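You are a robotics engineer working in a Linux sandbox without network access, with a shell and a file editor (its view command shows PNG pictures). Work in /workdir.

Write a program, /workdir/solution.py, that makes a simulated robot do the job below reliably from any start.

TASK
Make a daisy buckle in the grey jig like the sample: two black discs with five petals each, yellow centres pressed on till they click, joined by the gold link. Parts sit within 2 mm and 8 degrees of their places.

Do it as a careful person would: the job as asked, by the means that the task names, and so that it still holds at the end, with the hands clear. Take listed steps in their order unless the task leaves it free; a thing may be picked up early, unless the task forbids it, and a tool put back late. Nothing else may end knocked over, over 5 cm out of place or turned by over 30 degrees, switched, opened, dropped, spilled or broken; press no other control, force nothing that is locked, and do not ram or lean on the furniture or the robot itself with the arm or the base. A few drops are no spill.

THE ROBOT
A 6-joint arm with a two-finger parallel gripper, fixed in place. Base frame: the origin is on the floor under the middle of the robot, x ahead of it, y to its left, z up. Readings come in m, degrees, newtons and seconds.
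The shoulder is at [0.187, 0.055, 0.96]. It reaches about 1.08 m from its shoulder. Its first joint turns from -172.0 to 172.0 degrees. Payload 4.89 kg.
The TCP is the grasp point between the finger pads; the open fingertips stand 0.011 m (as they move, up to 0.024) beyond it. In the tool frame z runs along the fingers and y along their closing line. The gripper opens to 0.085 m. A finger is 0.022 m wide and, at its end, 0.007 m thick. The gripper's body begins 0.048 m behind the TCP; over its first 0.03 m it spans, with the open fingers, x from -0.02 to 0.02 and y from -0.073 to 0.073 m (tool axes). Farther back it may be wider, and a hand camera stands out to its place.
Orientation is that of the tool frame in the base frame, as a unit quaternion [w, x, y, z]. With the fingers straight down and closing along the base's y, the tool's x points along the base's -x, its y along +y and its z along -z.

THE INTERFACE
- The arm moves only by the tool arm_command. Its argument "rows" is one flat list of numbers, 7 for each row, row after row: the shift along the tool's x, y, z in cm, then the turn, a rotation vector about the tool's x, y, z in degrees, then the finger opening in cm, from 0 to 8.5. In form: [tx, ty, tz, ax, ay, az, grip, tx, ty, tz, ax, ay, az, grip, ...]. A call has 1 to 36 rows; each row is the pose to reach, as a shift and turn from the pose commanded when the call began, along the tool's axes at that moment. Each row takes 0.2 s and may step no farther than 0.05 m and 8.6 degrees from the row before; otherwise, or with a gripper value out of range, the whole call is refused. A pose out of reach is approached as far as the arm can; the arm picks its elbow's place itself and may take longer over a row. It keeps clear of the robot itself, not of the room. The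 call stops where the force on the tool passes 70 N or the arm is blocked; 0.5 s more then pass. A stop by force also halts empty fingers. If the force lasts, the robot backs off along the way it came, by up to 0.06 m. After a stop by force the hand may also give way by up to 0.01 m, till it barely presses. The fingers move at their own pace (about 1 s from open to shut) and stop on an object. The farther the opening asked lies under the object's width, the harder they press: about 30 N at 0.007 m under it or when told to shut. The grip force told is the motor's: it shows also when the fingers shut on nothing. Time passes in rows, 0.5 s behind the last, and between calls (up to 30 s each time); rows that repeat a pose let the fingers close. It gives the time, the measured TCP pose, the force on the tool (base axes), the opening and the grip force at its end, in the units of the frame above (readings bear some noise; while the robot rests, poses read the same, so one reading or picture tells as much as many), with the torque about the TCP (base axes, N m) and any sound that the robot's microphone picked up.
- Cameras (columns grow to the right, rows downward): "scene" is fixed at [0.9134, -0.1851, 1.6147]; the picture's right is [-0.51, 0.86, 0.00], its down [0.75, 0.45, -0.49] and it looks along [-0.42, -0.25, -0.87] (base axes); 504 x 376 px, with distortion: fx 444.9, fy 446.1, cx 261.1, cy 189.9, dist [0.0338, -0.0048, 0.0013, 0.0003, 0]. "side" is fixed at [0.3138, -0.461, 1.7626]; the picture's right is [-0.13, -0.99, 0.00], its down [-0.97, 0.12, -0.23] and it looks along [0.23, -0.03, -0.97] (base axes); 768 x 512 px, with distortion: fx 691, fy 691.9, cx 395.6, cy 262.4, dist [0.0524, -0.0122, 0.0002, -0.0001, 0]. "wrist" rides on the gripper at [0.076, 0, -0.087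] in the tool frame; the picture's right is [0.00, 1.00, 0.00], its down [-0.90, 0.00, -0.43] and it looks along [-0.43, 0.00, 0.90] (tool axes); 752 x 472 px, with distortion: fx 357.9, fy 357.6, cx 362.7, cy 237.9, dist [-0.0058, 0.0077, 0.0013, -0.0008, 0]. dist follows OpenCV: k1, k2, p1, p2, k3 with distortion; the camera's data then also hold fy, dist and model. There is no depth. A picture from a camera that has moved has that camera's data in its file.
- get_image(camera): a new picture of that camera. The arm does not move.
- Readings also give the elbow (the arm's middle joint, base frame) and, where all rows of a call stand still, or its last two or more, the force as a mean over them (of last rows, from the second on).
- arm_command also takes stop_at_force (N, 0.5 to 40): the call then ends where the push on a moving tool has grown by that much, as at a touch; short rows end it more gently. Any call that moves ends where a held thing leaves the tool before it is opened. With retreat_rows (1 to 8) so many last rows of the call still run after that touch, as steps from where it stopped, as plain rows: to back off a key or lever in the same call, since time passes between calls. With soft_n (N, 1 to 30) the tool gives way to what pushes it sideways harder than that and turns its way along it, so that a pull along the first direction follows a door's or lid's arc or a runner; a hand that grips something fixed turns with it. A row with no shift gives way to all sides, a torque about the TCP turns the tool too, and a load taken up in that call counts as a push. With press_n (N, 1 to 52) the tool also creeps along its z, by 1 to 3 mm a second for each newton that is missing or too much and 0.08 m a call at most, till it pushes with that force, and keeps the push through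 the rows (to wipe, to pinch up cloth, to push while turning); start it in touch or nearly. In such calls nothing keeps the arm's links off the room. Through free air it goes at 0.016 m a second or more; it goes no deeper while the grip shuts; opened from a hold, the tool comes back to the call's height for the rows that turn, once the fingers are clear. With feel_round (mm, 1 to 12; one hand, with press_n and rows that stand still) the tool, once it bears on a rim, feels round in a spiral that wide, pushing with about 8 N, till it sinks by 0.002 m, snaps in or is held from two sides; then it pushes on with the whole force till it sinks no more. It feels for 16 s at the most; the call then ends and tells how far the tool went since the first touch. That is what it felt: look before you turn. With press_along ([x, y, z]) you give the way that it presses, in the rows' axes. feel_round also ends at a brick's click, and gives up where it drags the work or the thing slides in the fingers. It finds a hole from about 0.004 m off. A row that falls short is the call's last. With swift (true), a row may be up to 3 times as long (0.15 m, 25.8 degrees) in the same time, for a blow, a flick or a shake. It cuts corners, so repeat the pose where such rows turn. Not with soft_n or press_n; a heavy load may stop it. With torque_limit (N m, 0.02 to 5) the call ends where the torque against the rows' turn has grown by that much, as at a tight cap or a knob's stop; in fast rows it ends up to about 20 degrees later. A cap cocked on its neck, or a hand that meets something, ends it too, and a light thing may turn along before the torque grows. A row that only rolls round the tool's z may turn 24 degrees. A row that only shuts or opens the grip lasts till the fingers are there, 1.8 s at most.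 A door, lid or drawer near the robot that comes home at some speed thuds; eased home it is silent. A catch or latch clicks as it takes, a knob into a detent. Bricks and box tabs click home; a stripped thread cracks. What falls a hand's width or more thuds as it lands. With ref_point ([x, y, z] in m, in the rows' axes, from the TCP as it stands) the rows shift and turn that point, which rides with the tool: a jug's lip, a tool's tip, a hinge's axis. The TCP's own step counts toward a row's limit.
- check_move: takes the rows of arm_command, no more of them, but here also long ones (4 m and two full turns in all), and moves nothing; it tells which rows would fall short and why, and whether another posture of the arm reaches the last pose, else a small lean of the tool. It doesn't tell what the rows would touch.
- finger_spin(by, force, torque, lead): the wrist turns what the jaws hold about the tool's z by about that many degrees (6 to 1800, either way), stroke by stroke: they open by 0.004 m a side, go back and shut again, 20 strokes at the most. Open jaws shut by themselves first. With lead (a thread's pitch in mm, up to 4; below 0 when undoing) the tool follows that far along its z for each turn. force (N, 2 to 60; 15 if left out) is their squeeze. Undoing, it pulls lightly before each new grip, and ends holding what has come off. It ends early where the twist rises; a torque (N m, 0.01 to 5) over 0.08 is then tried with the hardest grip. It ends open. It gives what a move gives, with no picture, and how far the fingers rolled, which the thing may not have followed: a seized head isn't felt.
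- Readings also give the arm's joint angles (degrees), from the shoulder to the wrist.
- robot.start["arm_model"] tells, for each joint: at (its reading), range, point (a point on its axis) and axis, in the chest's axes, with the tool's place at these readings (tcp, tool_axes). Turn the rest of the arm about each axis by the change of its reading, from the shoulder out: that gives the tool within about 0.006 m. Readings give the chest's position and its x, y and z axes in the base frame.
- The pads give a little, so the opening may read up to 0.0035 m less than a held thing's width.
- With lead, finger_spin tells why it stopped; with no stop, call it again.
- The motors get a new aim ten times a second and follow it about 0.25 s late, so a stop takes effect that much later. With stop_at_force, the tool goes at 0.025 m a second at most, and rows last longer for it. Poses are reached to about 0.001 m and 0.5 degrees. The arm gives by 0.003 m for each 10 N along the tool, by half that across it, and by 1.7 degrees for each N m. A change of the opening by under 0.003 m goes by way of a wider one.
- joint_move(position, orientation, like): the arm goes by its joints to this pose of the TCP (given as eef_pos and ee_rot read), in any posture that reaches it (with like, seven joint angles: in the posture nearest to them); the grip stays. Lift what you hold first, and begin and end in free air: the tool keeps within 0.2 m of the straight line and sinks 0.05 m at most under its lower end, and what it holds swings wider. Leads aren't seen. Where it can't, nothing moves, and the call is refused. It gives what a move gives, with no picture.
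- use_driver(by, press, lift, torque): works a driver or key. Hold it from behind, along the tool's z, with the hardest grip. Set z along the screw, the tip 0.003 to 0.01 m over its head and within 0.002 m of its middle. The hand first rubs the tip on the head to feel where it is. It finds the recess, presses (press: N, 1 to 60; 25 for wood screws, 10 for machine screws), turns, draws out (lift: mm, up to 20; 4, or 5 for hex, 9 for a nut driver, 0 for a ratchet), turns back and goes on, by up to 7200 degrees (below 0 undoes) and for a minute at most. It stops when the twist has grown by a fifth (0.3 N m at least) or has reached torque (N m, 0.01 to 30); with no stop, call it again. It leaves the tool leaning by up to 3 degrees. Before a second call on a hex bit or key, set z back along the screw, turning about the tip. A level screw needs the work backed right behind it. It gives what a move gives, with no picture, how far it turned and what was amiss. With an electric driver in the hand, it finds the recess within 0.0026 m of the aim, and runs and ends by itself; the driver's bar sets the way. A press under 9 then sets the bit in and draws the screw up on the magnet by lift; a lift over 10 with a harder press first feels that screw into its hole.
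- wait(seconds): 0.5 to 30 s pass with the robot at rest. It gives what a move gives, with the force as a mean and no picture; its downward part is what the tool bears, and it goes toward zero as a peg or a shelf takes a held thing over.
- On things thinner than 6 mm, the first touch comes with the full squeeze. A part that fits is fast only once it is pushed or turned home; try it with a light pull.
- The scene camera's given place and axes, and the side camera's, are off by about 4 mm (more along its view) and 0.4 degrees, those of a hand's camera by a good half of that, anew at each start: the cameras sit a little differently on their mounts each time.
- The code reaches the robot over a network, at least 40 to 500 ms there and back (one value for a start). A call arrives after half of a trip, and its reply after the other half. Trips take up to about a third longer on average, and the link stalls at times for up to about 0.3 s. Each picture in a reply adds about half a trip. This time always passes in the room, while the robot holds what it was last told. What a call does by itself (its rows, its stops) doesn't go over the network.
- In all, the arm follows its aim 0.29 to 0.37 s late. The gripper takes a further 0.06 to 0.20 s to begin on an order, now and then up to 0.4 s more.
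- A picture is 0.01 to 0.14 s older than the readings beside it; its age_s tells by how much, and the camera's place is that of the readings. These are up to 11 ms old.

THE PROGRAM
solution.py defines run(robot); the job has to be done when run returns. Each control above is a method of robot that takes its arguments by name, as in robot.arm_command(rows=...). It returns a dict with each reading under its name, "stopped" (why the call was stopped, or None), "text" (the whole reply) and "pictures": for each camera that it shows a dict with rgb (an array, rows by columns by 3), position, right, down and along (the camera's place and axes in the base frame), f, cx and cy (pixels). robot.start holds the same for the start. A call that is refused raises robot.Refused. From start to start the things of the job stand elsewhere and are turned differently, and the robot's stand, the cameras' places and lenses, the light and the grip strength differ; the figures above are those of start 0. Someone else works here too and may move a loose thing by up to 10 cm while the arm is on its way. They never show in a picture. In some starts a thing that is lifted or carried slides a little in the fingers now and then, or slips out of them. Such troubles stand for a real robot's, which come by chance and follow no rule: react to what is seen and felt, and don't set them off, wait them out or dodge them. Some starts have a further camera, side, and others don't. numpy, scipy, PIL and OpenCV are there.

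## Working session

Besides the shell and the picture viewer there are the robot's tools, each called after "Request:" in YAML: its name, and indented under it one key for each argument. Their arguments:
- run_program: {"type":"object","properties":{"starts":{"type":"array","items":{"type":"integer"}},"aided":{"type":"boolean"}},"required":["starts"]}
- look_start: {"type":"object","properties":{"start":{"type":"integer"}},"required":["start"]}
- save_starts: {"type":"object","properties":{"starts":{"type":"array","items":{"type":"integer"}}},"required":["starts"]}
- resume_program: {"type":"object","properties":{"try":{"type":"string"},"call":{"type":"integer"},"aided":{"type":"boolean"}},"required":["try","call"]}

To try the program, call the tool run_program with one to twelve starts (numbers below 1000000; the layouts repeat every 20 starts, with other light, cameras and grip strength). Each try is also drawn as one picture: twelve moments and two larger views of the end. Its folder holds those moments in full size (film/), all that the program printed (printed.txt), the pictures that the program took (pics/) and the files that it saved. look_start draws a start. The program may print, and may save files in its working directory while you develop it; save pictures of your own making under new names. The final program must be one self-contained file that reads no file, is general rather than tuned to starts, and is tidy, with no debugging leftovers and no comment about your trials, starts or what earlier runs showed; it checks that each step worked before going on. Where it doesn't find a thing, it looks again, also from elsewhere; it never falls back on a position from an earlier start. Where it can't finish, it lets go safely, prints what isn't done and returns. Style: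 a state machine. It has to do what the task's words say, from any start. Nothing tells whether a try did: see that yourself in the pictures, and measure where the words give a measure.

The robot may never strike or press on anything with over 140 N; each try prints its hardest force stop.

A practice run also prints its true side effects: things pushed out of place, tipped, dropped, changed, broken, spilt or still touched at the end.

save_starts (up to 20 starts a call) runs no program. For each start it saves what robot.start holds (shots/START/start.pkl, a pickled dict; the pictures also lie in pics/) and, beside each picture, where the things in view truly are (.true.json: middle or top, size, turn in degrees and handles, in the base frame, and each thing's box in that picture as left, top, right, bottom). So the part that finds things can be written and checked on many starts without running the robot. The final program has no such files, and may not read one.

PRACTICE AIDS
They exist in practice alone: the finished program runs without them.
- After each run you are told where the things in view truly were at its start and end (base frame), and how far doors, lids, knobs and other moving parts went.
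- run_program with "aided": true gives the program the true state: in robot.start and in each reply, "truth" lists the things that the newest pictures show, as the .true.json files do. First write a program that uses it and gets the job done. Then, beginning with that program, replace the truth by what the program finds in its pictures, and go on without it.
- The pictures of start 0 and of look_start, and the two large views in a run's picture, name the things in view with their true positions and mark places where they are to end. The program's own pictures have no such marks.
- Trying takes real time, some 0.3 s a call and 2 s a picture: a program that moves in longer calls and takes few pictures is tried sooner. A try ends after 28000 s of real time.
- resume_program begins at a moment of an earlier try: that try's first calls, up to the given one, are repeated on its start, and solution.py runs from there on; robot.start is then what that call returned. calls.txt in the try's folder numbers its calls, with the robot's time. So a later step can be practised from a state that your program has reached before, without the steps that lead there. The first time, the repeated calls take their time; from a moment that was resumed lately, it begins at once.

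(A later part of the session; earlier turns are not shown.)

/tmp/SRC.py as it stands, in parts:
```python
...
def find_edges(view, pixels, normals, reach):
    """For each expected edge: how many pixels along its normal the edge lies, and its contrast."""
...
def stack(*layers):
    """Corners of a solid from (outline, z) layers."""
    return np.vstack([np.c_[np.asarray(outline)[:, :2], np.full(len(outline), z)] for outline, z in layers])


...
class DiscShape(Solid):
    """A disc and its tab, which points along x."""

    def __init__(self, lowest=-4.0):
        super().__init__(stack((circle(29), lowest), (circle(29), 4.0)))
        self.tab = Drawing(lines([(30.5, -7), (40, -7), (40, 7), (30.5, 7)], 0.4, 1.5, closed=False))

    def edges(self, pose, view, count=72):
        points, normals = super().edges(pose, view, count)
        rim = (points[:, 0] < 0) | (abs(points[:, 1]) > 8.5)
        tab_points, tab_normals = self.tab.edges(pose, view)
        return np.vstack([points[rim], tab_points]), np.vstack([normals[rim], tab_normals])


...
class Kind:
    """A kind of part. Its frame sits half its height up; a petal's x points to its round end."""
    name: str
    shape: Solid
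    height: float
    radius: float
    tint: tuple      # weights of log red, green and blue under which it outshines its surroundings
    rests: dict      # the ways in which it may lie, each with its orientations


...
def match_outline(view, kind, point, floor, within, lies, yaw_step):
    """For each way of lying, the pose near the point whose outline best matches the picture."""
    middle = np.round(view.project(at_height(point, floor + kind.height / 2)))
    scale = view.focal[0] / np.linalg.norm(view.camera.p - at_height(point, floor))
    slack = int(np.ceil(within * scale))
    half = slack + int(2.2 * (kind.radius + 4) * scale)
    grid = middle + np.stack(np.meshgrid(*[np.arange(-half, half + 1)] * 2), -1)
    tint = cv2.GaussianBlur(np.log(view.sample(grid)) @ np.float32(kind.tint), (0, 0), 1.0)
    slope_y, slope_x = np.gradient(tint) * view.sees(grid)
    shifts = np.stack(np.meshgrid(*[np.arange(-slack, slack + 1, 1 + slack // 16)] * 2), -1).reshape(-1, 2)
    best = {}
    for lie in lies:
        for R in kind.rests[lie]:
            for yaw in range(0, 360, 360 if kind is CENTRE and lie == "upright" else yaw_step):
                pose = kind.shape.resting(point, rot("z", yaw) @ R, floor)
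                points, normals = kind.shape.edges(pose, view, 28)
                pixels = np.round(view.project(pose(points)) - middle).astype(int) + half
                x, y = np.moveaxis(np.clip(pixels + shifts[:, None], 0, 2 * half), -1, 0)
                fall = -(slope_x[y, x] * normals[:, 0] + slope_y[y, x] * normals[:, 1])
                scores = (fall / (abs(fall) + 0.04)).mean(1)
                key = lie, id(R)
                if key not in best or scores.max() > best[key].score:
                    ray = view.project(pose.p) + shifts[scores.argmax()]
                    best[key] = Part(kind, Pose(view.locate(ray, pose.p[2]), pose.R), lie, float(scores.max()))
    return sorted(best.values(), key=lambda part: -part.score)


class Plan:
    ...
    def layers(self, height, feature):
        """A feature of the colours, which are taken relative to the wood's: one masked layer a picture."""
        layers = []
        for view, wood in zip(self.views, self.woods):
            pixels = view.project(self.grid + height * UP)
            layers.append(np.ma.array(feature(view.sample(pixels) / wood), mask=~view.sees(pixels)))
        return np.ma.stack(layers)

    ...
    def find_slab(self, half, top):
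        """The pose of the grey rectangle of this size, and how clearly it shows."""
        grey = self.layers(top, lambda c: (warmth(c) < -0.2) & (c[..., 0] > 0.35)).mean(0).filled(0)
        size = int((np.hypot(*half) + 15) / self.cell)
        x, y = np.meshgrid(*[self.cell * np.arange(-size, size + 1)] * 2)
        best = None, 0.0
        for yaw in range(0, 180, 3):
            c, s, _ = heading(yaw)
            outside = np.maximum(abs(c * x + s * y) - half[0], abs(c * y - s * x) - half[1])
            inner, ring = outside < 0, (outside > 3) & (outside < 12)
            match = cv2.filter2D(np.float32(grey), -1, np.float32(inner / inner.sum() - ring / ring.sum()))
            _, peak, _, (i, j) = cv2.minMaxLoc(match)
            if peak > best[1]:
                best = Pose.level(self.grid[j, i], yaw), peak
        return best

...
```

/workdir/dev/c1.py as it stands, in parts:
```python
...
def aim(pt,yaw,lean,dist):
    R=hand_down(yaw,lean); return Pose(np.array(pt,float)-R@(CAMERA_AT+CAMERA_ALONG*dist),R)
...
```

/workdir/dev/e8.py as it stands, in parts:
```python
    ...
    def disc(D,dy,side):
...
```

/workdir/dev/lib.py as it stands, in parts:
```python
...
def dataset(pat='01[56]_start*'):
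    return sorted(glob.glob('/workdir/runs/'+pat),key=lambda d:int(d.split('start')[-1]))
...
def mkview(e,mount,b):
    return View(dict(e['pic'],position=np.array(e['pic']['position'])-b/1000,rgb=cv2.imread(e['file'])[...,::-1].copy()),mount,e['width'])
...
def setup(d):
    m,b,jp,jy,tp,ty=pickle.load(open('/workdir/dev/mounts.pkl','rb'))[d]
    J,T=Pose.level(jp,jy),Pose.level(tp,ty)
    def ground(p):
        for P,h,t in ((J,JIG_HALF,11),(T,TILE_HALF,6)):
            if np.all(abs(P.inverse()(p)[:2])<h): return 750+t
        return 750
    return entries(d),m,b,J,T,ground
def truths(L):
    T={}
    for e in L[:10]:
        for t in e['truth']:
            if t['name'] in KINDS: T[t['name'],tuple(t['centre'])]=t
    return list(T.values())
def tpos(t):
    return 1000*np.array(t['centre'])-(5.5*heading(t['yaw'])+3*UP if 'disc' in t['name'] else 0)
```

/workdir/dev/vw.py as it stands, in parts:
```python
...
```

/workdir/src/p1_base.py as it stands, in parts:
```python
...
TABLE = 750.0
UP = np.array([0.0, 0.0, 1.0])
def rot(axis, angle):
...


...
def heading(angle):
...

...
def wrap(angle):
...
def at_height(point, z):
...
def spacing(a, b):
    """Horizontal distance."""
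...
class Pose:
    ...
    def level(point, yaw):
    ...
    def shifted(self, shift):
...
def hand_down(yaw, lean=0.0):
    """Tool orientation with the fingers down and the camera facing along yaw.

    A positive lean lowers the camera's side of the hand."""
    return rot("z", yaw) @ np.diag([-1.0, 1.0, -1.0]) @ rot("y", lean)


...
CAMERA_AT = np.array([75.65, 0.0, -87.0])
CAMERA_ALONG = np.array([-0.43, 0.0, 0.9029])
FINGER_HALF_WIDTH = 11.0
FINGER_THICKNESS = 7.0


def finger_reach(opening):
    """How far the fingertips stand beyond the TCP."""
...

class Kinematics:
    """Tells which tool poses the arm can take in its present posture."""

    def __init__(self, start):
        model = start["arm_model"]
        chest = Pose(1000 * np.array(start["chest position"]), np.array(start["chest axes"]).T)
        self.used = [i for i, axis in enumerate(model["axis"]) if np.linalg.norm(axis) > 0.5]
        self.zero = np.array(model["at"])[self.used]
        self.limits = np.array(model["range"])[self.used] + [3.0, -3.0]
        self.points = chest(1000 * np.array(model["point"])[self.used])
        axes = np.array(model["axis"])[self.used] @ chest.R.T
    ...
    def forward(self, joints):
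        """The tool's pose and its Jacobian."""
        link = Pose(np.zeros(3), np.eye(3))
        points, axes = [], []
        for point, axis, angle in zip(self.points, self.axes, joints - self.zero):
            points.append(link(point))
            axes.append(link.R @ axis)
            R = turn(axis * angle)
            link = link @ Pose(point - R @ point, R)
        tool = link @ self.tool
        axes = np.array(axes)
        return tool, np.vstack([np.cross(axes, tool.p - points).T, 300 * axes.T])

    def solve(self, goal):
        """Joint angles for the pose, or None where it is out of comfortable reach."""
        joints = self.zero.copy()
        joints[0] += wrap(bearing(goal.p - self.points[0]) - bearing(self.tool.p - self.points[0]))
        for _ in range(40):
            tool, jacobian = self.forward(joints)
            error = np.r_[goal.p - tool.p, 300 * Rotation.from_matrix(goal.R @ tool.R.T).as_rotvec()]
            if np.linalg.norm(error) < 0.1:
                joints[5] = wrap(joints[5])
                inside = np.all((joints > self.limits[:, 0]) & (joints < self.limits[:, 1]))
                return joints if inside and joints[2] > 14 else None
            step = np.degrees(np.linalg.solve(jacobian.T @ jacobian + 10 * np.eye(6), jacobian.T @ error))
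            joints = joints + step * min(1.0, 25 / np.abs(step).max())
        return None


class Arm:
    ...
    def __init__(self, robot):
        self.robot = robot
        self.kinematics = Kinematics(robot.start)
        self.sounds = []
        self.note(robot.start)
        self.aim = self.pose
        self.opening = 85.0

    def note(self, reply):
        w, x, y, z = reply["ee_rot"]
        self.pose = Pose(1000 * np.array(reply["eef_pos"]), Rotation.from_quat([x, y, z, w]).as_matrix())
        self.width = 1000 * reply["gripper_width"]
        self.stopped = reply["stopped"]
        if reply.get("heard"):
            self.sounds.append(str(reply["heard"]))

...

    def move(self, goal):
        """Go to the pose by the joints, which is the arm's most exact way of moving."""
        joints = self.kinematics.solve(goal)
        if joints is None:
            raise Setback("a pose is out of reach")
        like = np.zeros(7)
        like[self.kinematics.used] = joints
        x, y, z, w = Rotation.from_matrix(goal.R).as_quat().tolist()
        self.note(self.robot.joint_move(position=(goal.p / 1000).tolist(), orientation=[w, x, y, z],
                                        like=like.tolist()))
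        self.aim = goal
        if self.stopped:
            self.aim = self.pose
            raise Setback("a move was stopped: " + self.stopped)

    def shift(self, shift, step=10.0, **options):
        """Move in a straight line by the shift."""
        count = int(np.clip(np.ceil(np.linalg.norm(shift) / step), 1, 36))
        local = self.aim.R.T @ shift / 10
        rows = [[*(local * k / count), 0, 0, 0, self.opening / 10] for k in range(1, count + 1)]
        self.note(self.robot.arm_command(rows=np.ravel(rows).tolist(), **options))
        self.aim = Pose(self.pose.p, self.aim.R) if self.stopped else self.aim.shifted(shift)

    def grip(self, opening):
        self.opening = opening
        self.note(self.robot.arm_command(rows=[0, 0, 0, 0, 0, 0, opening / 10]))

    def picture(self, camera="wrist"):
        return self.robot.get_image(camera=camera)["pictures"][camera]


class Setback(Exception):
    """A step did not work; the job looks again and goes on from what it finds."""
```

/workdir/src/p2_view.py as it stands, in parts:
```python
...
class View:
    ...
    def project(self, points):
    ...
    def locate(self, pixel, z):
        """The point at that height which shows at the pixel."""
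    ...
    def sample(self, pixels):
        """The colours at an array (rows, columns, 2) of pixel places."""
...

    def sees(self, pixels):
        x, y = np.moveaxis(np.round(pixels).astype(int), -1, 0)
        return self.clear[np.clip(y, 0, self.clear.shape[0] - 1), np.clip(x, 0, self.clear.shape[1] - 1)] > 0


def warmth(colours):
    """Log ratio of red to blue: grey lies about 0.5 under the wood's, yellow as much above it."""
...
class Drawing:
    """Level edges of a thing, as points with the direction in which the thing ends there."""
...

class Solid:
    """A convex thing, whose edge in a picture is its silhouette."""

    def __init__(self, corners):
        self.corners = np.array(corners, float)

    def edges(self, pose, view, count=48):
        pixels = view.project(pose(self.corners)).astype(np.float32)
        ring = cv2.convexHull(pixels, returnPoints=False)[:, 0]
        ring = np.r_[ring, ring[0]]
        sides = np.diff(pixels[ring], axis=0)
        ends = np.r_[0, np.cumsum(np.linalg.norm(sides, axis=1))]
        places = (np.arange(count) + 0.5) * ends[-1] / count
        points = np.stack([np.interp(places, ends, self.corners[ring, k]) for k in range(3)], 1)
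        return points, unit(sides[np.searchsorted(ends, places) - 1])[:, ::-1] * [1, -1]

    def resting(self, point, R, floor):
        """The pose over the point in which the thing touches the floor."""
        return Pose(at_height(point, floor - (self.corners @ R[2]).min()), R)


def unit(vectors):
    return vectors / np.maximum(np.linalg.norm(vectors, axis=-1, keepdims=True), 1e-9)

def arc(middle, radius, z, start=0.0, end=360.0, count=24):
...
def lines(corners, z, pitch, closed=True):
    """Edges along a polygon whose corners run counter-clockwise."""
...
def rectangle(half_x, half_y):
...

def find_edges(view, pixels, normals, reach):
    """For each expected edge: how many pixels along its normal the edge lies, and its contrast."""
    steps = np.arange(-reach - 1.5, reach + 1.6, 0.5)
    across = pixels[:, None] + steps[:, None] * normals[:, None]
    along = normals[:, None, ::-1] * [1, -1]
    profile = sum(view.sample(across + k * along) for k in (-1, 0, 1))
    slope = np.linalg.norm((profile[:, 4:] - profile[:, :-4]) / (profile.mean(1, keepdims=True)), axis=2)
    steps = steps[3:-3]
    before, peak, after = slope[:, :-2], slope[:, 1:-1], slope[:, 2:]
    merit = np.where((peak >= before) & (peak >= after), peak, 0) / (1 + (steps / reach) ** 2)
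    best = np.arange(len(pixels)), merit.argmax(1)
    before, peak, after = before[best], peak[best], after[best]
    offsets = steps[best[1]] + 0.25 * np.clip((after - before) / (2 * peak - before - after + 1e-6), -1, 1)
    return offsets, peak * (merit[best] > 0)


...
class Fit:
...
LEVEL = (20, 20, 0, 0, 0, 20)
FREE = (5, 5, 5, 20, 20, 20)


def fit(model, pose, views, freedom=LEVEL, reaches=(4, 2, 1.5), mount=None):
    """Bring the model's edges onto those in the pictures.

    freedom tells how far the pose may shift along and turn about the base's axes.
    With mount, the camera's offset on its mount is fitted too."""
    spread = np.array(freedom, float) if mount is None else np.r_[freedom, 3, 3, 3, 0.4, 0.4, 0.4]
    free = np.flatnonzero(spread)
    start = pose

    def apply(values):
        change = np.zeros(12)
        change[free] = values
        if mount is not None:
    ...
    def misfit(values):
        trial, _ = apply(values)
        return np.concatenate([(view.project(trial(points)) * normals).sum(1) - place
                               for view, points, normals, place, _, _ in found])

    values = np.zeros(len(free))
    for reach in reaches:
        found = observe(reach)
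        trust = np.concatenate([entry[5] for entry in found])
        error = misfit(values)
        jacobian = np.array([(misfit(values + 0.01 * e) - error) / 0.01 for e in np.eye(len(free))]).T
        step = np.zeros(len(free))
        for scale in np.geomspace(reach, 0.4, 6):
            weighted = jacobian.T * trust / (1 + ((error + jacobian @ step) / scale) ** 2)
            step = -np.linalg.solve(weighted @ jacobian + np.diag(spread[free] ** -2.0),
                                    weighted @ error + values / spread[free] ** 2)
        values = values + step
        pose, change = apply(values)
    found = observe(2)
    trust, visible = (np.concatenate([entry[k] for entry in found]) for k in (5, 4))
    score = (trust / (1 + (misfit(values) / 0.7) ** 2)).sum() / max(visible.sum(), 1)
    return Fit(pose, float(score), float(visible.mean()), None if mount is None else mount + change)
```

```bash
cd /workdir; cp -r src src_old1; python3 - <<'E'
import re
s=open('src/p1_base.py').read()
s=s.replace('''    """Tool orientation with the fingers down and the camera facing along yaw.

    A positive lean lowers the camera's side of the hand."""''','''    """Tool orientation with the fingers down and the camera facing along yaw.

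    A positive lean tips the wrist ahead along yaw and swings the camera up over the fingers."""''')
s=s.replace('''FINGER_HALF_WIDTH = 11.0
FINGER_THICKNESS = 7.0

''','''PAD = 11.0           # half a finger's width

''')
s=s.replace('''

class Kinematics:''','''

def fingertips(opening):
    """Points on the ends of the fingers, in the tool's frame."""
    return np.array([(x, side * (opening / 2 + y), finger_reach(opening))
                     for x in np.linspace(-PAD, PAD, 5) for y in (0, 3.5, 7) for side in (-1, 1)])


def hand_points(opening):
    """Points on the outside of the fingers, the gripper and the camera, in the tool's frame."""
    inner, tip = opening / 2, finger_reach(opening)
    levels = [(PAD, inner + 13, tip - 11), (PAD, inner + 19, tip - 34), (19, inner + 29, tip - 40),
              (19, min(inner + 43, 73), -36), (20, min(inner + 52, 73), -48), (20, 68, -75)]
    fingers = [(a * x, b * y, z) for x, y, z in levels for a in (-1, 1) for b in (-1, -0.7, 0.7, 1)]
    body = [48 * heading(angle) + z * UP for angle in range(0, 360, 45) for z in (-78, -130, -180)]
    camera = [CAMERA_AT + (x, y, z) for x, z in ((-20, 0), (20, 12), (25, -20)) for y in (-35, 0, 35)]
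    return np.vstack([fingertips(opening), fingers, body, camera])


class Kinematics:''')
s=s.replace('''        """The tool's pose and its Jacobian."""''','''        """The tool's pose, its Jacobian and the places of the joints."""''')
s=s.replace('''300 * axes.T])
''','''300 * axes.T]), np.array(points)
''')
s=s.replace("tool, jacobian = self.forward(joints)","tool, jacobian, places = self.forward(joints)")
s=s.replace('''                return joints if inside and joints[2] > 14 else None
''','''                return joints if inside and joints[2] > 12 and places[:, 2].min() > TABLE + 95 else None
''')
a=s.index('    def move(self, goal):'); b=s.index('    def picture(self')
s=s[:a]+'''    def move(self, goal):
        """Go to the pose by the joints, which is the arm's most exact way of moving."""
        joints = self.kinematics.solve(goal)
        if joints is None:
            raise Setback("a pose is out of reach")
        like = np.zeros(7)
        like[self.kinematics.used] = joints
        x, y, z, w = Rotation.from_matrix(goal.R).as_quat().tolist()
        self.note(self.robot.joint_move(position=(goal.p / 1000).tolist(), orientation=[w, x, y, z],
                                        like=like.tolist()))
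        self.aim = self.pose if self.stopped else goal
        if self.stopped:
            raise Setback("a move was " + self.stopped)

    def settle(self, goal, within=0.25):
        """Go to the pose and correct what the readings show amiss at the fingertips."""
        tips = finger_reach(0) * UP
        self.move(goal)
        for _ in range(3):
            error = at_height(goal(tips) - self.pose(tips), 0)
            if np.linalg.norm(error) < within:
                break
            self.move(self.aim.shifted(error))

    def shift(self, shift, step=10.0, **options):
        """Move in a straight line by the shift."""
        count = int(np.clip(np.ceil(np.linalg.norm(shift) / step), 1, 36))
        local = self.aim.R.T @ shift / 10
        rows = [[*(local * k / count), 0, 0, 0, self.opening / 10] for k in range(1, count + 1)]
        self.note(self.robot.arm_command(rows=np.ravel(rows).tolist(), **options))
        self.aim = Pose(self.pose.p, self.aim.R) if self.stopped else self.aim.shifted(shift)

    def lower(self, depth, force=3.0):
        """Sink gently by the depth at most; tells whether something stopped the tool."""
        self.shift(-depth * UP, 1.0, stop_at_force=force, soft_n=10)
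        return bool(self.stopped)

    def grip(self, opening):
        if abs(opening - self.opening) > 0.1:
            self.opening = opening
            self.note(self.robot.arm_command(rows=[0, 0, 0, 0, 0, 0, opening / 10]))

'''+s[b:]
s=s.replace('''        self.stopped = reply["stopped"]
''','''        self.force = np.array(reply["force"])
        self.stopped = reply["stopped"]
''')
s=s.replace("self.opening = 85.0","self.opening = min(self.width, 85.0)")
open('src/p1_base.py','w').write(s)

s=open('src/p2_view.py').read()
a=s.index('class Solid:'); b=s.index('    def resting(')
s=s[:a]+'''class Solid:
    """A convex thing, whose edges in a picture are its silhouette and the drawing on its top."""

    def __init__(self, corners, drawing=None):
        self.corners, self.drawing = np.array(corners, float), drawing

    def silhouette(self, pose, view, count):
        pixels = view.project(pose(self.corners)).astype(np.float32)
        ring = cv2.convexHull(pixels, returnPoints=False)[:, 0]
        ring = np.r_[ring, ring[0]]
        sides = np.diff(pixels[ring], axis=0)
        ends = np.r_[0, np.cumsum(np.linalg.norm(sides, axis=1))]
        places = (np.arange(count) + 0.5) * ends[-1] / count
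        points = np.stack([np.interp(places, ends, self.corners[ring, k]) for k in range(3)], 1)
        return points, unit(sides[np.searchsorted(ends, places) - 1])[:, ::-1] * [1, -1]

    def edges(self, pose, view, count=48):
        edges = [self.silhouette(pose, view, count)]
        if self.drawing and view.faces(pose.p, pose.R[:, 2]):
            edges.append(self.drawing.edges(pose, view))
        return [np.vstack(column) for column in zip(*edges)]

'''+s[b:]
s=s.replace('''    def sees(self, pixels):''','''    def colours(self, points):
        return self.sample(self.project(points)[None])[0]

    def faces(self, point, normal):
        return unit(self.camera.p - point) @ normal > 0.45

    def sees(self, pixels):''')
s=s.replace('''    score = (trust / (1 + (misfit(values) / 0.7) ** 2)).sum() / max(visible.sum(), 1)
''','''    error = misfit(values)
    swell = np.clip(np.median(error[visible]), -0.5, 0.5) if visible.any() else 0
    score = (trust / (1 + ((error - swell) / 0.7) ** 2)).sum() / max(visible.sum(), 1)
''')
s=s.replace("FREE = (5, 5, 5, 20, 20, 20)\n","")
open('src/p2_view.py','w').write(s)
E
cat > src/p3_parts.py <<'E'


# ---------------------------------------------------------------- the parts

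def stack(*layers):
    """Corners of a solid from (outline, z) layers."""
    return np.vstack([np.c_[np.asarray(outline)[:, :2], np.full(len(outline), z)] for outline, z in layers])


def circle(radius):
    return arc((0, 0), radius, 0, count=36)[0]


def hole(middle, radius, z):
    points, outward = arc(middle, radius, z, count=16)
    return points, -outward


class DiscShape(Solid):
    """A disc and its tab, which points along x."""

    def __init__(self, lowest=-4.0):
        super().__init__(stack((circle(29), lowest), (circle(29), 4.0)),
                         Drawing(lines([(30.5, -7), (40, -7), (40, 7), (30.5, 7)], 0.4, 1.5, closed=False)))

    def silhouette(self, pose, view, count):
        points, normals = super().silhouette(pose, view, 3 * count // 2)
        rim = (points[:, 0] < 0) | (abs(points[:, 1]) > 8.5)
        return points[rim], normals[rim]


def petal_shape(lowest=-5.0):
    half = np.array([(-8.8, 1.5), (-5, 3.6), (-0.3, 5.3), (4, 5.9), (7.4, 4.5), (9.2, 1.8)])
    outline = 0.99 * np.vstack([half * [1, -1], half[::-1]])
    return Solid(stack((outline, lowest), (outline, 3.2), (0.65 * outline, 4.9)))


@dataclass(eq=False)
class Kind:
    """A kind of part. Its frame sits half its height up; a petal's x points to its round end."""
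    name: str
    shape: Solid
    height: float
    radius: float
    tint: tuple      # weights of log red, green and blue under which it outshines its surroundings
    rests: dict      # the ways in which it may lie, each with its orientations
    tips: float      # how high over its foot the fingertips have to stay for it to be seated


UPRIGHT, FLIPPED = [np.eye(3)], [rot("x", 180)]
BLACK, WHITE, YELLOW = (-1, 0, 0), (0, 0, 1), (0.7, 0.3, -1)

DISC = Kind("disc", DiscShape(), 8.0, 29.0, BLACK, {"upright": UPRIGHT}, 4.2)
PETAL = Kind("petal", petal_shape(), 10.0, 9.0, WHITE,
             {"upright": UPRIGHT, "flipped": FLIPPED,
              "side": [rot("y", -20) @ rot("x", roll) for roll in (90, -90)],
              "leaning": [rot(axis, tilt) for axis in "xy" for tilt in (36, -36)]}, 3.5)
CENTRE = Kind("centre", Solid(stack((circle(6.4), -6), (circle(6.4), 3.3), (circle(4.2), 5.9))), 12.0, 6.5, YELLOW,
              {"upright": UPRIGHT, "flipped": FLIPPED, "side": [rot("y", 90)], "leaning": [rot("y", 35)]}, 6.0)
LINK = Kind("link", Solid(stack((rectangle(12.9, 6.4), -4.5), (rectangle(12.9, 6.4), 4.3)),
                          Drawing(hole((8, 0), 3, 4.3), hole((-8, 0), 3, 4.3))), 9.0, 13.0, YELLOW,
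            {"upright": UPRIGHT, "side": [rot("x", 90)], "leaning": [rot("x", 35), rot("y", 25)]}, 2.0)
KINDS = DISC, PETAL, CENTRE, LINK

JIG_HALF = (85.0, 42.0)
JIG_TOP = 11.0
POCKET_AT = 43.0
JIG_EDGES = Drawing(lines(rectangle(*JIG_HALF), JIG_TOP, 5),
                    arc((POCKET_AT, 0), 29.7, JIG_TOP, -160, 160), arc((-POCKET_AT, 0), 29.7, JIG_TOP, 20, 340))
JIG_STUDS = np.array([(0, 31, JIG_TOP), (0, -31, JIG_TOP)])
TILE_HALF = (100.0, 82.5)
TILE_TOP = 6.0
TILE_EDGES = Drawing(lines(rectangle(*TILE_HALF), TILE_TOP, 6))

# The discs' places in the jig's frame, and the other parts' places in the frame of their disc.
POCKETS = [Pose.level((POCKET_AT, 0, 12), 180), Pose.level((-POCKET_AT, 0, 12), 0)]
RECESSES = [Pose.level(17.1 * heading(angle) + 7.2 * UP, angle) for angle in (180, 108, -108, 36, -36)]
ON_CENTRE_PIN = Pose.level(11.2 * UP, 0)
ON_TAB_PIN = np.array([35.0, 0.0, 5.2])
SUNK_SHAPES = {DISC: DiscShape(lowest=-1.0), PETAL: petal_shape(lowest=-3.0)}


# ---------------------------------------------------------------- finding things

@dataclass(eq=False)
class Part:
    kind: Kind
    pose: Pose
    lie: str = "upright"
    score: float = 0.0


def mark_evidence(view, part):
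    """From -1 to 1: whether a petal's groove or a centre's pin hole shows where the pose has it."""
    pose = part.pose
    if part.kind is PETAL and view.faces(pose.p, pose.R[:, 2]):
        across = np.arange(-3, 3.1, 0.5)
        grid = np.array([(x, y, 4.3) for y in across for x in range(-3, 7)])
        profile = np.log(view.colours(pose(grid)).sum(1)).reshape(len(across), -1).mean(1)
        depth = ((profile[:-8] + profile[8:]) / 2 - profile[4:-4]).max()
        return float(np.clip((depth - 0.016) / 0.012, -1, 1))
    if part.kind is CENTRE and view.faces(pose.p, -pose.R[:, 2]):
        inside, around = (view.colours(pose(circle(radius) - 6 * UP))[:, 0].mean() for radius in (1.2, 4.8))
        return float(np.clip((np.log(around / inside) - 0.25) / 0.15, -1, 1))
    return 0.0


def match_outline(view, kind, point, floor, within, lies, yaw_step):
    """For each way of lying, the pose near the point whose outline best matches the picture."""
    middle = np.round(view.project(at_height(point, floor + kind.height / 2)))
    scale = view.focal[0] / np.linalg.norm(view.camera.p - at_height(point, floor))
    slack = int(np.ceil(within * scale))
    half = slack + int(2.2 * (kind.radius + 4) * scale)
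    grid = middle + np.stack(np.meshgrid(*[np.arange(-half, half + 1)] * 2), -1)
    tint = cv2.GaussianBlur(np.log(view.sample(grid)) @ np.float32(kind.tint), (0, 0), 1.0)
    slope_y, slope_x = np.gradient(tint) * view.sees(grid)
    shifts = np.stack(np.meshgrid(*[np.arange(-slack, slack + 1, 1 + slack // 16)] * 2), -1).reshape(-1, 2)

    def match(lie, R):
        pose = kind.shape.resting(point, R, floor)
        points, normals = kind.shape.edges(pose, view, 28)
        pixels = np.round(view.project(pose(points)) - middle).astype(int) + half
        x, y = np.moveaxis(np.clip(pixels + shifts[:, None], 0, 2 * half), -1, 0)
        fall = -(slope_x[y, x] * normals[:, 0] + slope_y[y, x] * normals[:, 1])
        scores = (fall / (abs(fall) + 0.04)).mean(1)
        place = view.locate(view.project(pose.p) + shifts[scores.argmax()], pose.p[2])
        return Part(kind, Pose(place, R), lie, float(scores.max()))

    return [max((match(lie, rot("z", yaw) @ R) for yaw in range(0, 360, yaw_step)), key=lambda part: part.score)
            for lie in lies for R in kind.rests[lie]]


def identify(views, tint, point, floor):
    """The part of this tint near the point, and the way it lies, that best explains the pictures."""
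    guesses = []
    for kind in KINDS:
        if kind.tint == tint:
            guesses += match_outline(views[0], kind, point, floor(point), 13, kind.rests, 6 if kind is DISC else 15)
    guesses += [Part(guess.kind, Pose(guess.pose.p, rot("z", 180) @ guess.pose.R), "side")
                for guess in guesses if guess.lie == "side"]
    parts = []
    for guess in guesses:
        shape, pose = guess.kind.shape, guess.pose
        height = shape.resting(pose.p, pose.R, floor(pose.p)).p[2]
        pose = Pose(views[0].locate(views[0].project(pose.p), height), pose.R)
        found = fit(shape, pose, views, reaches=(4, 3, 2, 1.5))
        parts.append(Part(guess.kind, found.pose, guess.lie, found.score * min(1, found.seen / 0.6)))
    return max(parts, key=lambda part: part.score + 0.15 * np.clip(sum(mark_evidence(v, part) for v in views), -1, 1)
               - 0.15 * (part.lie == "leaning"))


def wood_colour(view, points):
    """The colour of the table top, which most of the points have to lie on."""
    pixels = view.project(points)
    colours = view.sample(pixels)[view.sees(pixels)]
    if len(colours) < 50:
        return np.ones(3, np.float32)
    colours = colours[colours[:, 0] > 0.5 * np.percentile(colours[:, 0], 90)]
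    warm = warmth(colours)
    return np.median(colours[abs(warm - np.sort(warm)[int(0.65 * len(warm))]) < 0.08], axis=0)


class Plan:
    """A level grid on the table, on which pictures are laid over one another."""

    def __init__(self, middle, half, cell):
        self.cell = cell
        x, y = np.meshgrid(*[np.arange(-h, h + cell / 2, cell) for h in half])
        self.grid = at_height(middle, TABLE) + np.stack([x, y, 0 * x], -1)

    def cells(self, points):
        """Row and column indices of the cells nearest to the points."""
        index = np.round((np.asarray(points) - self.grid[0, 0]) / self.cell).astype(int)
        return np.clip(index[..., 1], 0, len(self.grid) - 1), np.clip(index[..., 0], 0, self.grid.shape[1] - 1)

    def layers(self, views, height, feature):
        """A feature of the colours, which are taken relative to the wood's: one masked layer a picture."""
        layers = []
        for view in views:
            pixels = view.project(self.grid + height * UP)
            colours = view.sample(pixels) / wood_colour(view, self.grid[::3, ::3])
            layers.append(np.ma.array(feature(colours), mask=~view.sees(pixels)))
        return np.ma.stack(layers)

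    def blur(self, image, size):
        return cv2.GaussianBlur(np.float32(image), (0, 0), size / self.cell)

    def find_slab(self, views, half, top):
        """The pose of the grey rectangle of this size, and how clearly it shows."""
        grey = self.layers(views, top, lambda c: warmth(c) < -0.2).mean(0).filled(0)
        grey *= self.layers(views, top, lambda c: c[..., 0] > 0.35).mean(0).filled(0)
        size = int((np.hypot(*half) + 15) / self.cell)
        x, y = np.meshgrid(*[self.cell * np.arange(-size, size + 1)] * 2)
        best = None, 0.0
        for yaw in range(0, 180, 3):
            c, s, _ = heading(yaw)
            outside = np.maximum(abs(c * x + s * y) - half[0], abs(c * y - s * x) - half[1])
            inner, ring = outside < 0, (outside > 3) & (outside < 12)
            match = cv2.filter2D(np.float32(grey), -1, np.float32(inner / inner.sum() - ring / ring.sum()))
            _, peak, _, (i, j) = cv2.minMaxLoc(match)
            if peak > best[1]:
                best = Pose.level(self.grid[j, i], yaw), peak
        return best

    def spots(self, views, tint, height):
        """Where a patch of the tint and of about a part's size is bounded on all sides."""
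        radii = np.arange(*((22, 34) if tint == BLACK else (4.5, 13)), self.cell) / self.cell
        size = int(radii[-1]) + 1

        def enclosure(colours):
            slope_y, slope_x = np.gradient(self.blur(np.log(colours) @ np.float32(tint), 1.0), self.cell)
            falls = []
            for x, y, _ in map(heading, range(0, 360, 20)):
                spoke = np.zeros((2 * size + 1,) * 2, np.uint8)
                spoke[np.round(size + y * radii).astype(int), np.round(size + x * radii).astype(int)] = 1
                falls.append(np.maximum(cv2.dilate(np.float32(-x * slope_x - y * slope_y), spoke), 0))
            weakest = np.sort(falls, axis=0)[:12]
            return self.blur((weakest / (weakest + 0.03)).mean(0), 1.5)

        strength = np.float32(self.layers(views, height, enclosure).max(0).filled(0))
        peaks = (strength == cv2.dilate(strength, np.ones((2 * size + 1,) * 2, np.uint8))) & (strength > 0.55)
        return self.grid[peaks][np.argsort(-strength[peaks])][:40]


def glimpse(views, tint, spot, floor):
    """What pictures from afar suggest to lie at the spot."""
    kinds = [kind for kind in KINDS if kind.tint == tint]
    around = at_height(spot, floor + 5) + 1.2 * circle(kinds[-1].radius)[::3]
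    view = min(views, key=lambda view: spacing(view.camera.p, spot) - 1000 * view.sees(view.project(around)).mean())
    return max((part for kind in kinds
                for part in match_outline(view, kind, spot, floor, 9, ["upright"], 20)), key=lambda part: part.score)
E
sed -i "s/^KINDS={.*/NAMES={'white petal':PETAL,'black buckle disc':DISC,'gold link':LINK,'yellow daisy centre':CENTRE}/; s/in KINDS: T/in NAMES: T/" dev/lib.py
cat > /tmp/b.py <<'E'
import sys; sys.path.insert(0,'/workdir/dev')
from lib import *
rng=np.random.default_rng(0)
OUT=[]
for d in dataset():
    L,m,b,J,T,ground=setup(d)
    for e in L:
        if e['name']!='inspect': continue
        t=e['t']; k=NAMES[t['name']]
        if not any(u['name']==t['name'] and np.linalg.norm(np.subtract(u['centre'],t['centre']))<0.002 for u in e['truth']): continue
        v=mkview(e,m,b); p=tpos(t); t0=time.time()
        q=identify([v],k.tint,p+np.r_[rng.uniform(-6,6,2),0],ground)
        OUT.append((k.name,q.score,*(q.pose.p-p)[:2],wrap(q.pose.yaw-t['yaw']),time.time()-t0,t['tilt']))
        if t['tilt'] or q.lie!='upright' or q.kind is not k: print(d[-7:],e['n'],k.name,t['tilt'],q.kind.name,q.lie,round(q.score,2),mark_evidence(v,q))
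for k in KINDS:
    A=np.array([o[1:6] for o in OUT if o[0]==k.name and not o[6]]); print(k.name,len(A),np.percentile(abs(A),[0,5,50,95,100],axis=0).T)
E
python3 /tmp/b.py
```

```text
_start2 18 petal 39 petal upright 0.76 1.0
_start2 37 petal 33 petal upright 0.63 1.0
_start3 18 petal 180 petal flipped 0.96 0.0
_start5 16 petal 90 petal side 0.86 0.0
_start6 36 petal 32 petal upright 0.67 1.0
_start8 16 centre 180 centre flipped 0.91 1.0
_start9 37 petal 44 petal upright 0.55 1.0
start11 16 centre 90 centre side 0.68 0.0
start11 19 petal 34 petal upright 0.73 1.0
start13 18 centre 90 centre side 0.75 0.0
start13 35 petal 180 petal flipped 0.95 0.0
start13 38 petal 90 petal side 0.89 0.0
start14 18 petal 34 petal upright 0.7 1.0
start14 21 petal 90 petal side 0.88 0.0
start15 18 petal 90 petal side 0.87 0.0
start16 20 centre 90 centre side 0.77 0.0
start18 32 petal 90 petal side 0.88 0.0
start18 35 petal 90 petal side 0.84 0.0
disc 27 [[0.86 0.87 0.94 0.97 0.97]
 [0.02 0.04 0.18 0.67 0.75]
 [0.01 0.03 0.28 0.77 0.79]
 [0.03 0.03 0.23 1.24 1.5 ]
 [0.22 0.26 0.32 0.5  0.65]]
petal 115 [[0.91 0.93 0.95 0.97 0.97]
 [0.   0.04 0.26 0.76 0.89]
 [0.   0.02 0.28 0.76 1.09]
 [0.   0.06 0.44 1.05 1.62]
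 [0.47 0.52 0.64 0.94 1.12]]
centre 21 [[  0.49   0.64   0.85   0.98   0.99]
 [  0.01   0.02   0.24   0.6    0.62]
 [  0.03   0.05   0.19   0.63   0.86]
 [ 12.9   17.03 103.56 169.29 176.81]
 [  0.58   0.64   0.81   1.11   1.15]]
link 14 [[  0.69   0.71   0.76   0.8    0.82]
 [  0.01   0.01   0.29   0.86   0.91]
 [  0.1    0.13   0.37   0.7    0.89]
 [  0.06   0.18 179.41 179.87 179.93]
 [  0.63   0.66   0.8    1.1    1.25]]
```

```bash
cd /workdir; cat > /tmp/e.py <<'E'
import sys; sys.path.insert(0,'/workdir/dev')
from lib import *
import matplotlib; matplotlib.use('Agg'); import matplotlib.pyplot as plt
fig,ax=plt.subplots(2,4,figsize=(16,7)); i=0
for s,n in ((6,16),(6,26),(18,28),(16,29)):
    d=[x for x in dataset() if x.endswith(f'start{s}')][0]
    L,m,b,J,T,ground=setup(d); e=L[n]; v=mkview(e,m,b); q=identify([v],YELLOW,tpos(e['t']),ground)
    pts,nn=CENTRE.shape.edges(q.pose,v); px=v.project(q.pose(pts)); st=np.arange(-5,5.1,0.25)
    pr=v.sample(px[:,None]+st[:,None]*nn[:,None])
    for c in range(3): ax[0,i].plot(st,pr[::12,:,c].T,'rgb'[c])
    off,c=find_edges(v,px,nn,2); ax[1,i].plot(off); ax[1,i].plot(c); ax[0,i].set_title(f'{q.score:.2f}'); i+=1
plt.savefig('/workdir/v/a.png',dpi=70)
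E
python3 /tmp/e.py 2>&1 | tail -3
```

```text
    import matplotlib; matplotlib.use('Agg'); import matplotlib.pyplot as plt
    ^^^^^^^^^^^^^^^^^
ModuleNotFoundError: No module named 'matplotlib'
```

View /workdir/v/a.png

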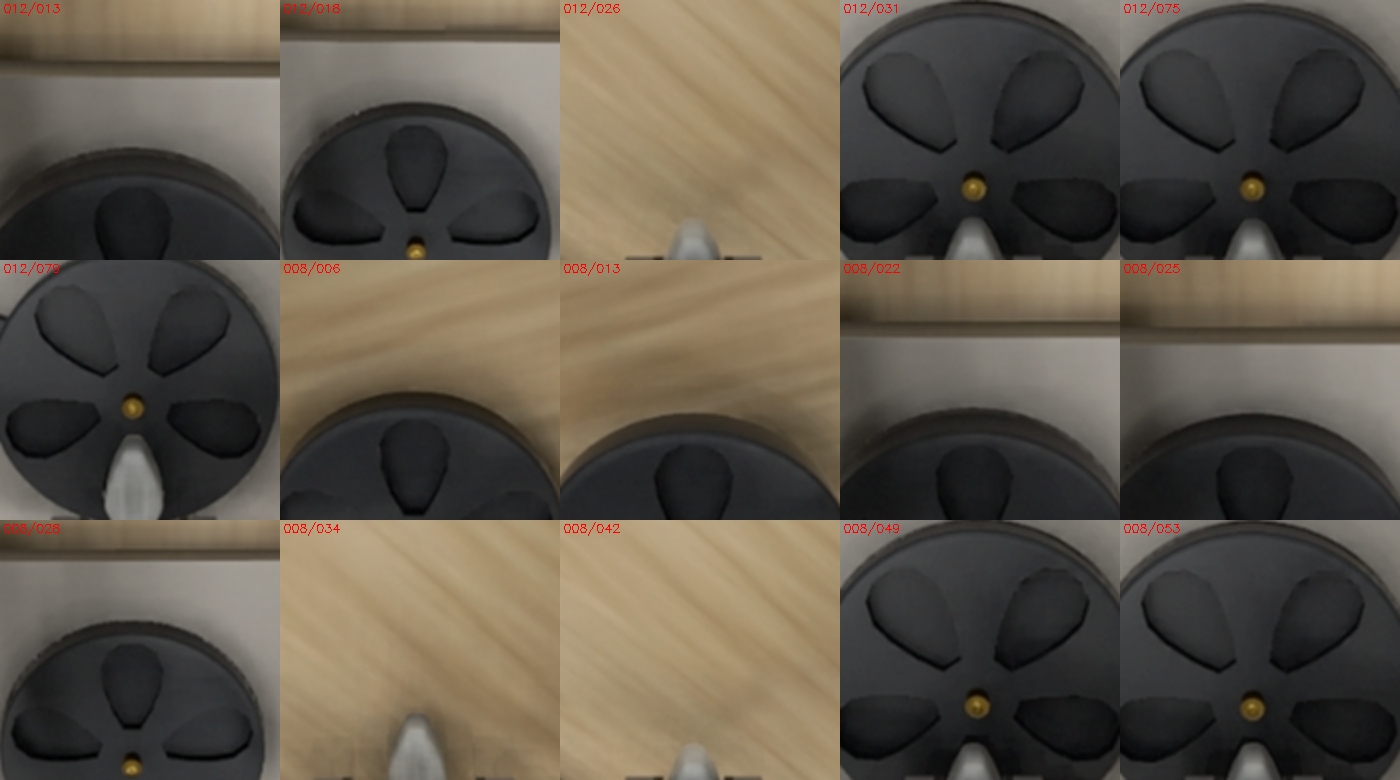

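```bash
cd /workdir; cat > /tmp/e.py <<'E'
import sys; sys.path.insert(0,'/workdir/dev')
from lib import *
for s,n in ((6,16),(18,28)):
    d=[x for x in dataset() if x.endswith(f'start{s}')][0]
    L,m,b,J,T,ground=setup(d); e=L[n]; v=mkview(e,m,b); q=identify([v],YELLOW,tpos(e['t']),ground)
    pts,nn=CENTRE.shape.edges(q.pose,v); px=v.project(q.pose(pts)); st=np.arange(-6,6.1,1)
    pr=v.sample(px[:,None]+st[:,None]*nn[:,None])
    for k in (0,24): print(pr[k].T.round().astype(int))
    off,c=find_edges(v,px,nn,2); print(off[::3],c[::3],q.score)
E
python3 /tmp/e.py 2>&1 | tail -30
```

```text
[[215 209 191 169 150 143 142 143 144 146 148 152 154]
 [184 179 162 141 124 118 119 120 120 123 124 128 129]
 [ 63  64  61  58  63  76  86  90  90  91  93  96  96]]
[[214 213 211 210 207 195 171 148 140 141 146 151 156]
 [187 186 185 183 181 170 146 125 117 118 122 125 130]
 [ 64  63  61  60  63  63  59  58  70  83  90  94  98]]
[-1.75 -1.75 -0.13 -1.65 -0.47 -0.15  0.25  0.05 -0.13 -0.69 -1.58 -0.4  -0.94 -2.25 -1.75 -2.25] [0.   0.   0.4  0.67 0.81 0.89 0.72 0.5  0.42 0.44 0.51 0.37 0.38 0.   0.   0.  ] 0.4644449161451621
[[153 152 152 148 134 119 114 115 118 121 125 128 129]
 [143 143 141 136 122 107 103 103 107 110 115 118 119]
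 [ 49  49  49  48  45  46  58  69  77  81  87  90  89]]
[[133 130 125 117  98  80  73  73  77  81  84  88  92]
 [121 118 114 106  88  71  64  64  67  71  75  79  82]
 [ 37  36  36  37  31  28  35  41  48  52  56  59  61]]
[ 0.11 -0.02  0.04 -0.13  0.   -2.16  0.04 -1.9  -2.12  0.36  0.21 -1.77 -1.15 -0.18  0.14  0.15] [0.4  0.39 0.42 0.42 0.47 0.67 0.39 0.5  0.64 0.34 0.39 0.42 0.41 0.34 0.34 0.38] 0.6872513134123787
```

```bash
cd /workdir; python3 - <<'E'
s=open('src/p2_view.py').read()
s=s.replace("def find_edges(view, pixels, normals, reach):","def find_edges(view, pixels, normals, reach, channels):")
s=s.replace("np.linalg.norm((profile[:, 4:] - profile[:, :-4]) / (profile.mean(1, keepdims=True)), axis=2)","np.linalg.norm((profile[:, 4:] - profile[:, :-4]) * channels / profile.mean(1, keepdims=True), axis=2)")
s=s.replace("find_edges(view, pixels, normals, reach)\n","find_edges(view, pixels, normals, reach, channels)\n")
s=s.replace("reaches=(4, 2, 1.5), mount=None):","reaches=(4, 2, 1.5), channels=(1, 1, 1), mount=None):")
s=s.replace("""base's axes.
""","""base's axes,
    and channels how much red, green and blue count for an edge.
""").replace("axes.,","axes,")
open('src/p2_view.py','w').write(s)
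s=open('src/p3_parts.py').read()
s=s.replace("found = fit(shape, pose, views, reaches=(4, 3, 2, 1.5))","found = fit(shape, pose, views, reaches=(4, 3, 2, 1.5), channels=(0.4, 0.4, 1.5) if tint == YELLOW else 1)")
s=s.replace('''
              "leaning": [rot(axis, tilt) for axis in "xy" for tilt in (36, -36)]}, 3.5)''','}, 3.5)').replace("(90, -90)],}","(90, -90)]}")
s=s.replace(', "leaning": [rot("y", 35)]','').replace(', "leaning": [rot("x", 35), rot("y", 25)]','')
s=s.replace('''
               - 0.15 * (part.lie == "leaning"))''',')')
open('src/p3_parts.py','w').write(s)
E
python3 /tmp/b.py
```

```text
_start2 14 link 0 link side 0.75 0.0
_start2 18 petal 39 petal upright 0.76 1.0
_start2 37 petal 33 petal upright 0.63 1.0
_start3 18 petal 180 petal flipped 0.96 0.0
_start5 14 link 0 centre side 0.65 0.0
_start5 16 petal 90 petal side 0.86 0.0
_start6 14 link 0 link side 0.66 0.0
_start6 36 petal 32 petal upright 0.67 1.0
_start8 16 centre 180 centre flipped 0.68 1.0
_start9 37 petal 44 petal upright 0.55 1.0
start11 16 centre 90 centre side 0.58 0.0
start11 19 petal 34 petal upright 0.73 1.0
start13 18 centre 90 centre side 0.65 0.0
start13 35 petal 180 petal flipped 0.95 0.0
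start13 38 petal 90 petal side 0.89 0.0
start14 14 link 0 centre flipped 0.54 1.0
start14 18 petal 34 petal upright 0.7 1.0
start14 21 petal 90 petal side 0.88 0.0
start15 18 petal 90 petal side 0.87 0.0
start16 20 centre 90 centre side 0.67 0.0
start18 32 petal 90 petal side 0.88 0.0
start18 35 petal 90 petal side 0.84 0.0
disc 27 [[0.86 0.87 0.94 0.97 0.97]
 [0.02 0.04 0.18 0.67 0.75]
 [0.01 0.03 0.28 0.77 0.79]
 [0.03 0.03 0.23 1.24 1.5 ]
 [0.29 0.29 0.36 0.59 0.63]]
petal 115 [[0.91 0.93 0.95 0.97 0.97]
 [0.   0.04 0.26 0.76 0.89]
 [0.   0.02 0.28 0.76 1.09]
 [0.   0.06 0.44 1.05 1.62]
 [0.29 0.32 0.39 0.59 0.65]]
centre 21 [[  0.64   0.83   0.95   0.99   0.99]
 [  0.     0.     0.23   0.65   0.66]
 [  0.     0.     0.19   0.46   0.64]
 [ 12.63  16.32 101.22 170.42 177.6 ]
 [  0.44   0.48   0.57   0.81   0.81]]
link 14 [[  0.54   0.61   0.7    0.75   0.75]
 [  0.07   0.08   0.47   1.41   1.45]
 [  0.08   0.09   0.64   3.31   6.9 ]
 [  0.02   0.14 141.83 179.96 179.98]
 [  0.45   0.46   0.55   0.79   0.81]]
```

```bash
cd /workdir; python3 - <<'E'
s=open('src/p3_parts.py').read()
s=s.replace("channels=(0.4, 0.4, 1.5) if tint == YELLOW else 1)","channels=guess.kind.channels)")
s=s.replace("""to be seated
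""","""to be seated
    channels: tuple = (1, 1, 1)     # how much red, green and blue count for its outline
""")
s=s.replace('''"side": [rot("y", 90)]}, 6.0)''','''"side": [rot("y", 90)]}, 6.0, (0.5, 0.5, 1.5))''')
s=s.replace('''    """From -1 to 1: whether a petal's groove or a centre's pin hole shows where the pose has it."""''','''    """From -1 to 1: whether a petal's groove or another part's holes show where the pose has them."""''')
a=s.index("    if part.kind is CENTRE and view.faces"); b=s.index("    return 0.0\n")
s=s[:a]+'''    if part.kind is CENTRE and view.faces(pose.p, -pose.R[:, 2]):
        return hole_evidence(view, pose, (0, 0, -6))
    if part.kind is LINK and view.faces(pose.p, pose.R[:, 2]):
        return min(hole_evidence(view, pose, (x, 0, 4.3)) for x in (-8, 8))
'''+s[b:]
s=s.replace('''def mark_evidence(''','''def hole_evidence(view, pose, middle):
    inside, around = (view.colours(pose(circle(radius) + middle))[:, 0].mean() for radius in (1.2, 4.6))
    return float(np.clip((np.log(around / inside) - 0.25) / 0.15, -1, 1))


def mark_evidence(''')
s=s.replace("part.score + 0.15 * np.clip","part.score + 0.3 * np.clip")
open('src/p3_parts.py','w').write(s)
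E
cat > /tmp/e.py <<'E'
import sys; sys.path.insert(0,'/workdir/dev')
from lib import *
import lib
for ch in ((1,1,1),(0.7,0.7,1.4),(0.5,0.5,1.5)):
  R=[]
  for d in dataset():
    L,m,b,J,T,ground=setup(d)
    for e in L:
        if e['name']!='inspect' or 'centre' not in e['t']['name']: continue
        t=e['t']
        if not any(u['name']==t['name'] and np.linalg.norm(np.subtract(u['centre'],t['centre']))<0.002 for u in e['truth']): continue
        v=mkview(e,m,b); p=tpos(t)
        g=match_outline(v,CENTRE,p,ground(p),13,['upright','side'],15)
        sc=[fit(CENTRE.shape,x.pose,[v],reaches=(4,3,2,1.5),channels=ch).score for x in g]
        R.append((t['tilt']==90,sc[0],sc[1],sc[0]-sc[1],g[0].score-g[1].score))
  R=np.array(R); print(ch,'up',R[R[:,0]==0,1:].min(0),'side',R[R[:,0]==1,1:].ravel())
E
python3 /tmp/e.py
```

```text
(1, 1, 1) up [0.46 0.38 0.08 0.02] side [ 0.54  0.84 -0.3  -0.02  0.51  0.77 -0.26 -0.02  0.45  0.72 -0.27 -0.02]
(0.7, 0.7, 1.4) up [0.63 0.48 0.11 0.02] side [ 0.56  0.83 -0.27 -0.02  0.51  0.79 -0.28 -0.02  0.53  0.68 -0.15 -0.02]
(0.5, 0.5, 1.5) up [0.63 0.46 0.16 0.02] side [ 0.57  0.8  -0.23 -0.02  0.51  0.72 -0.21 -0.02  0.53  0.52  0.01 -0.02]
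```

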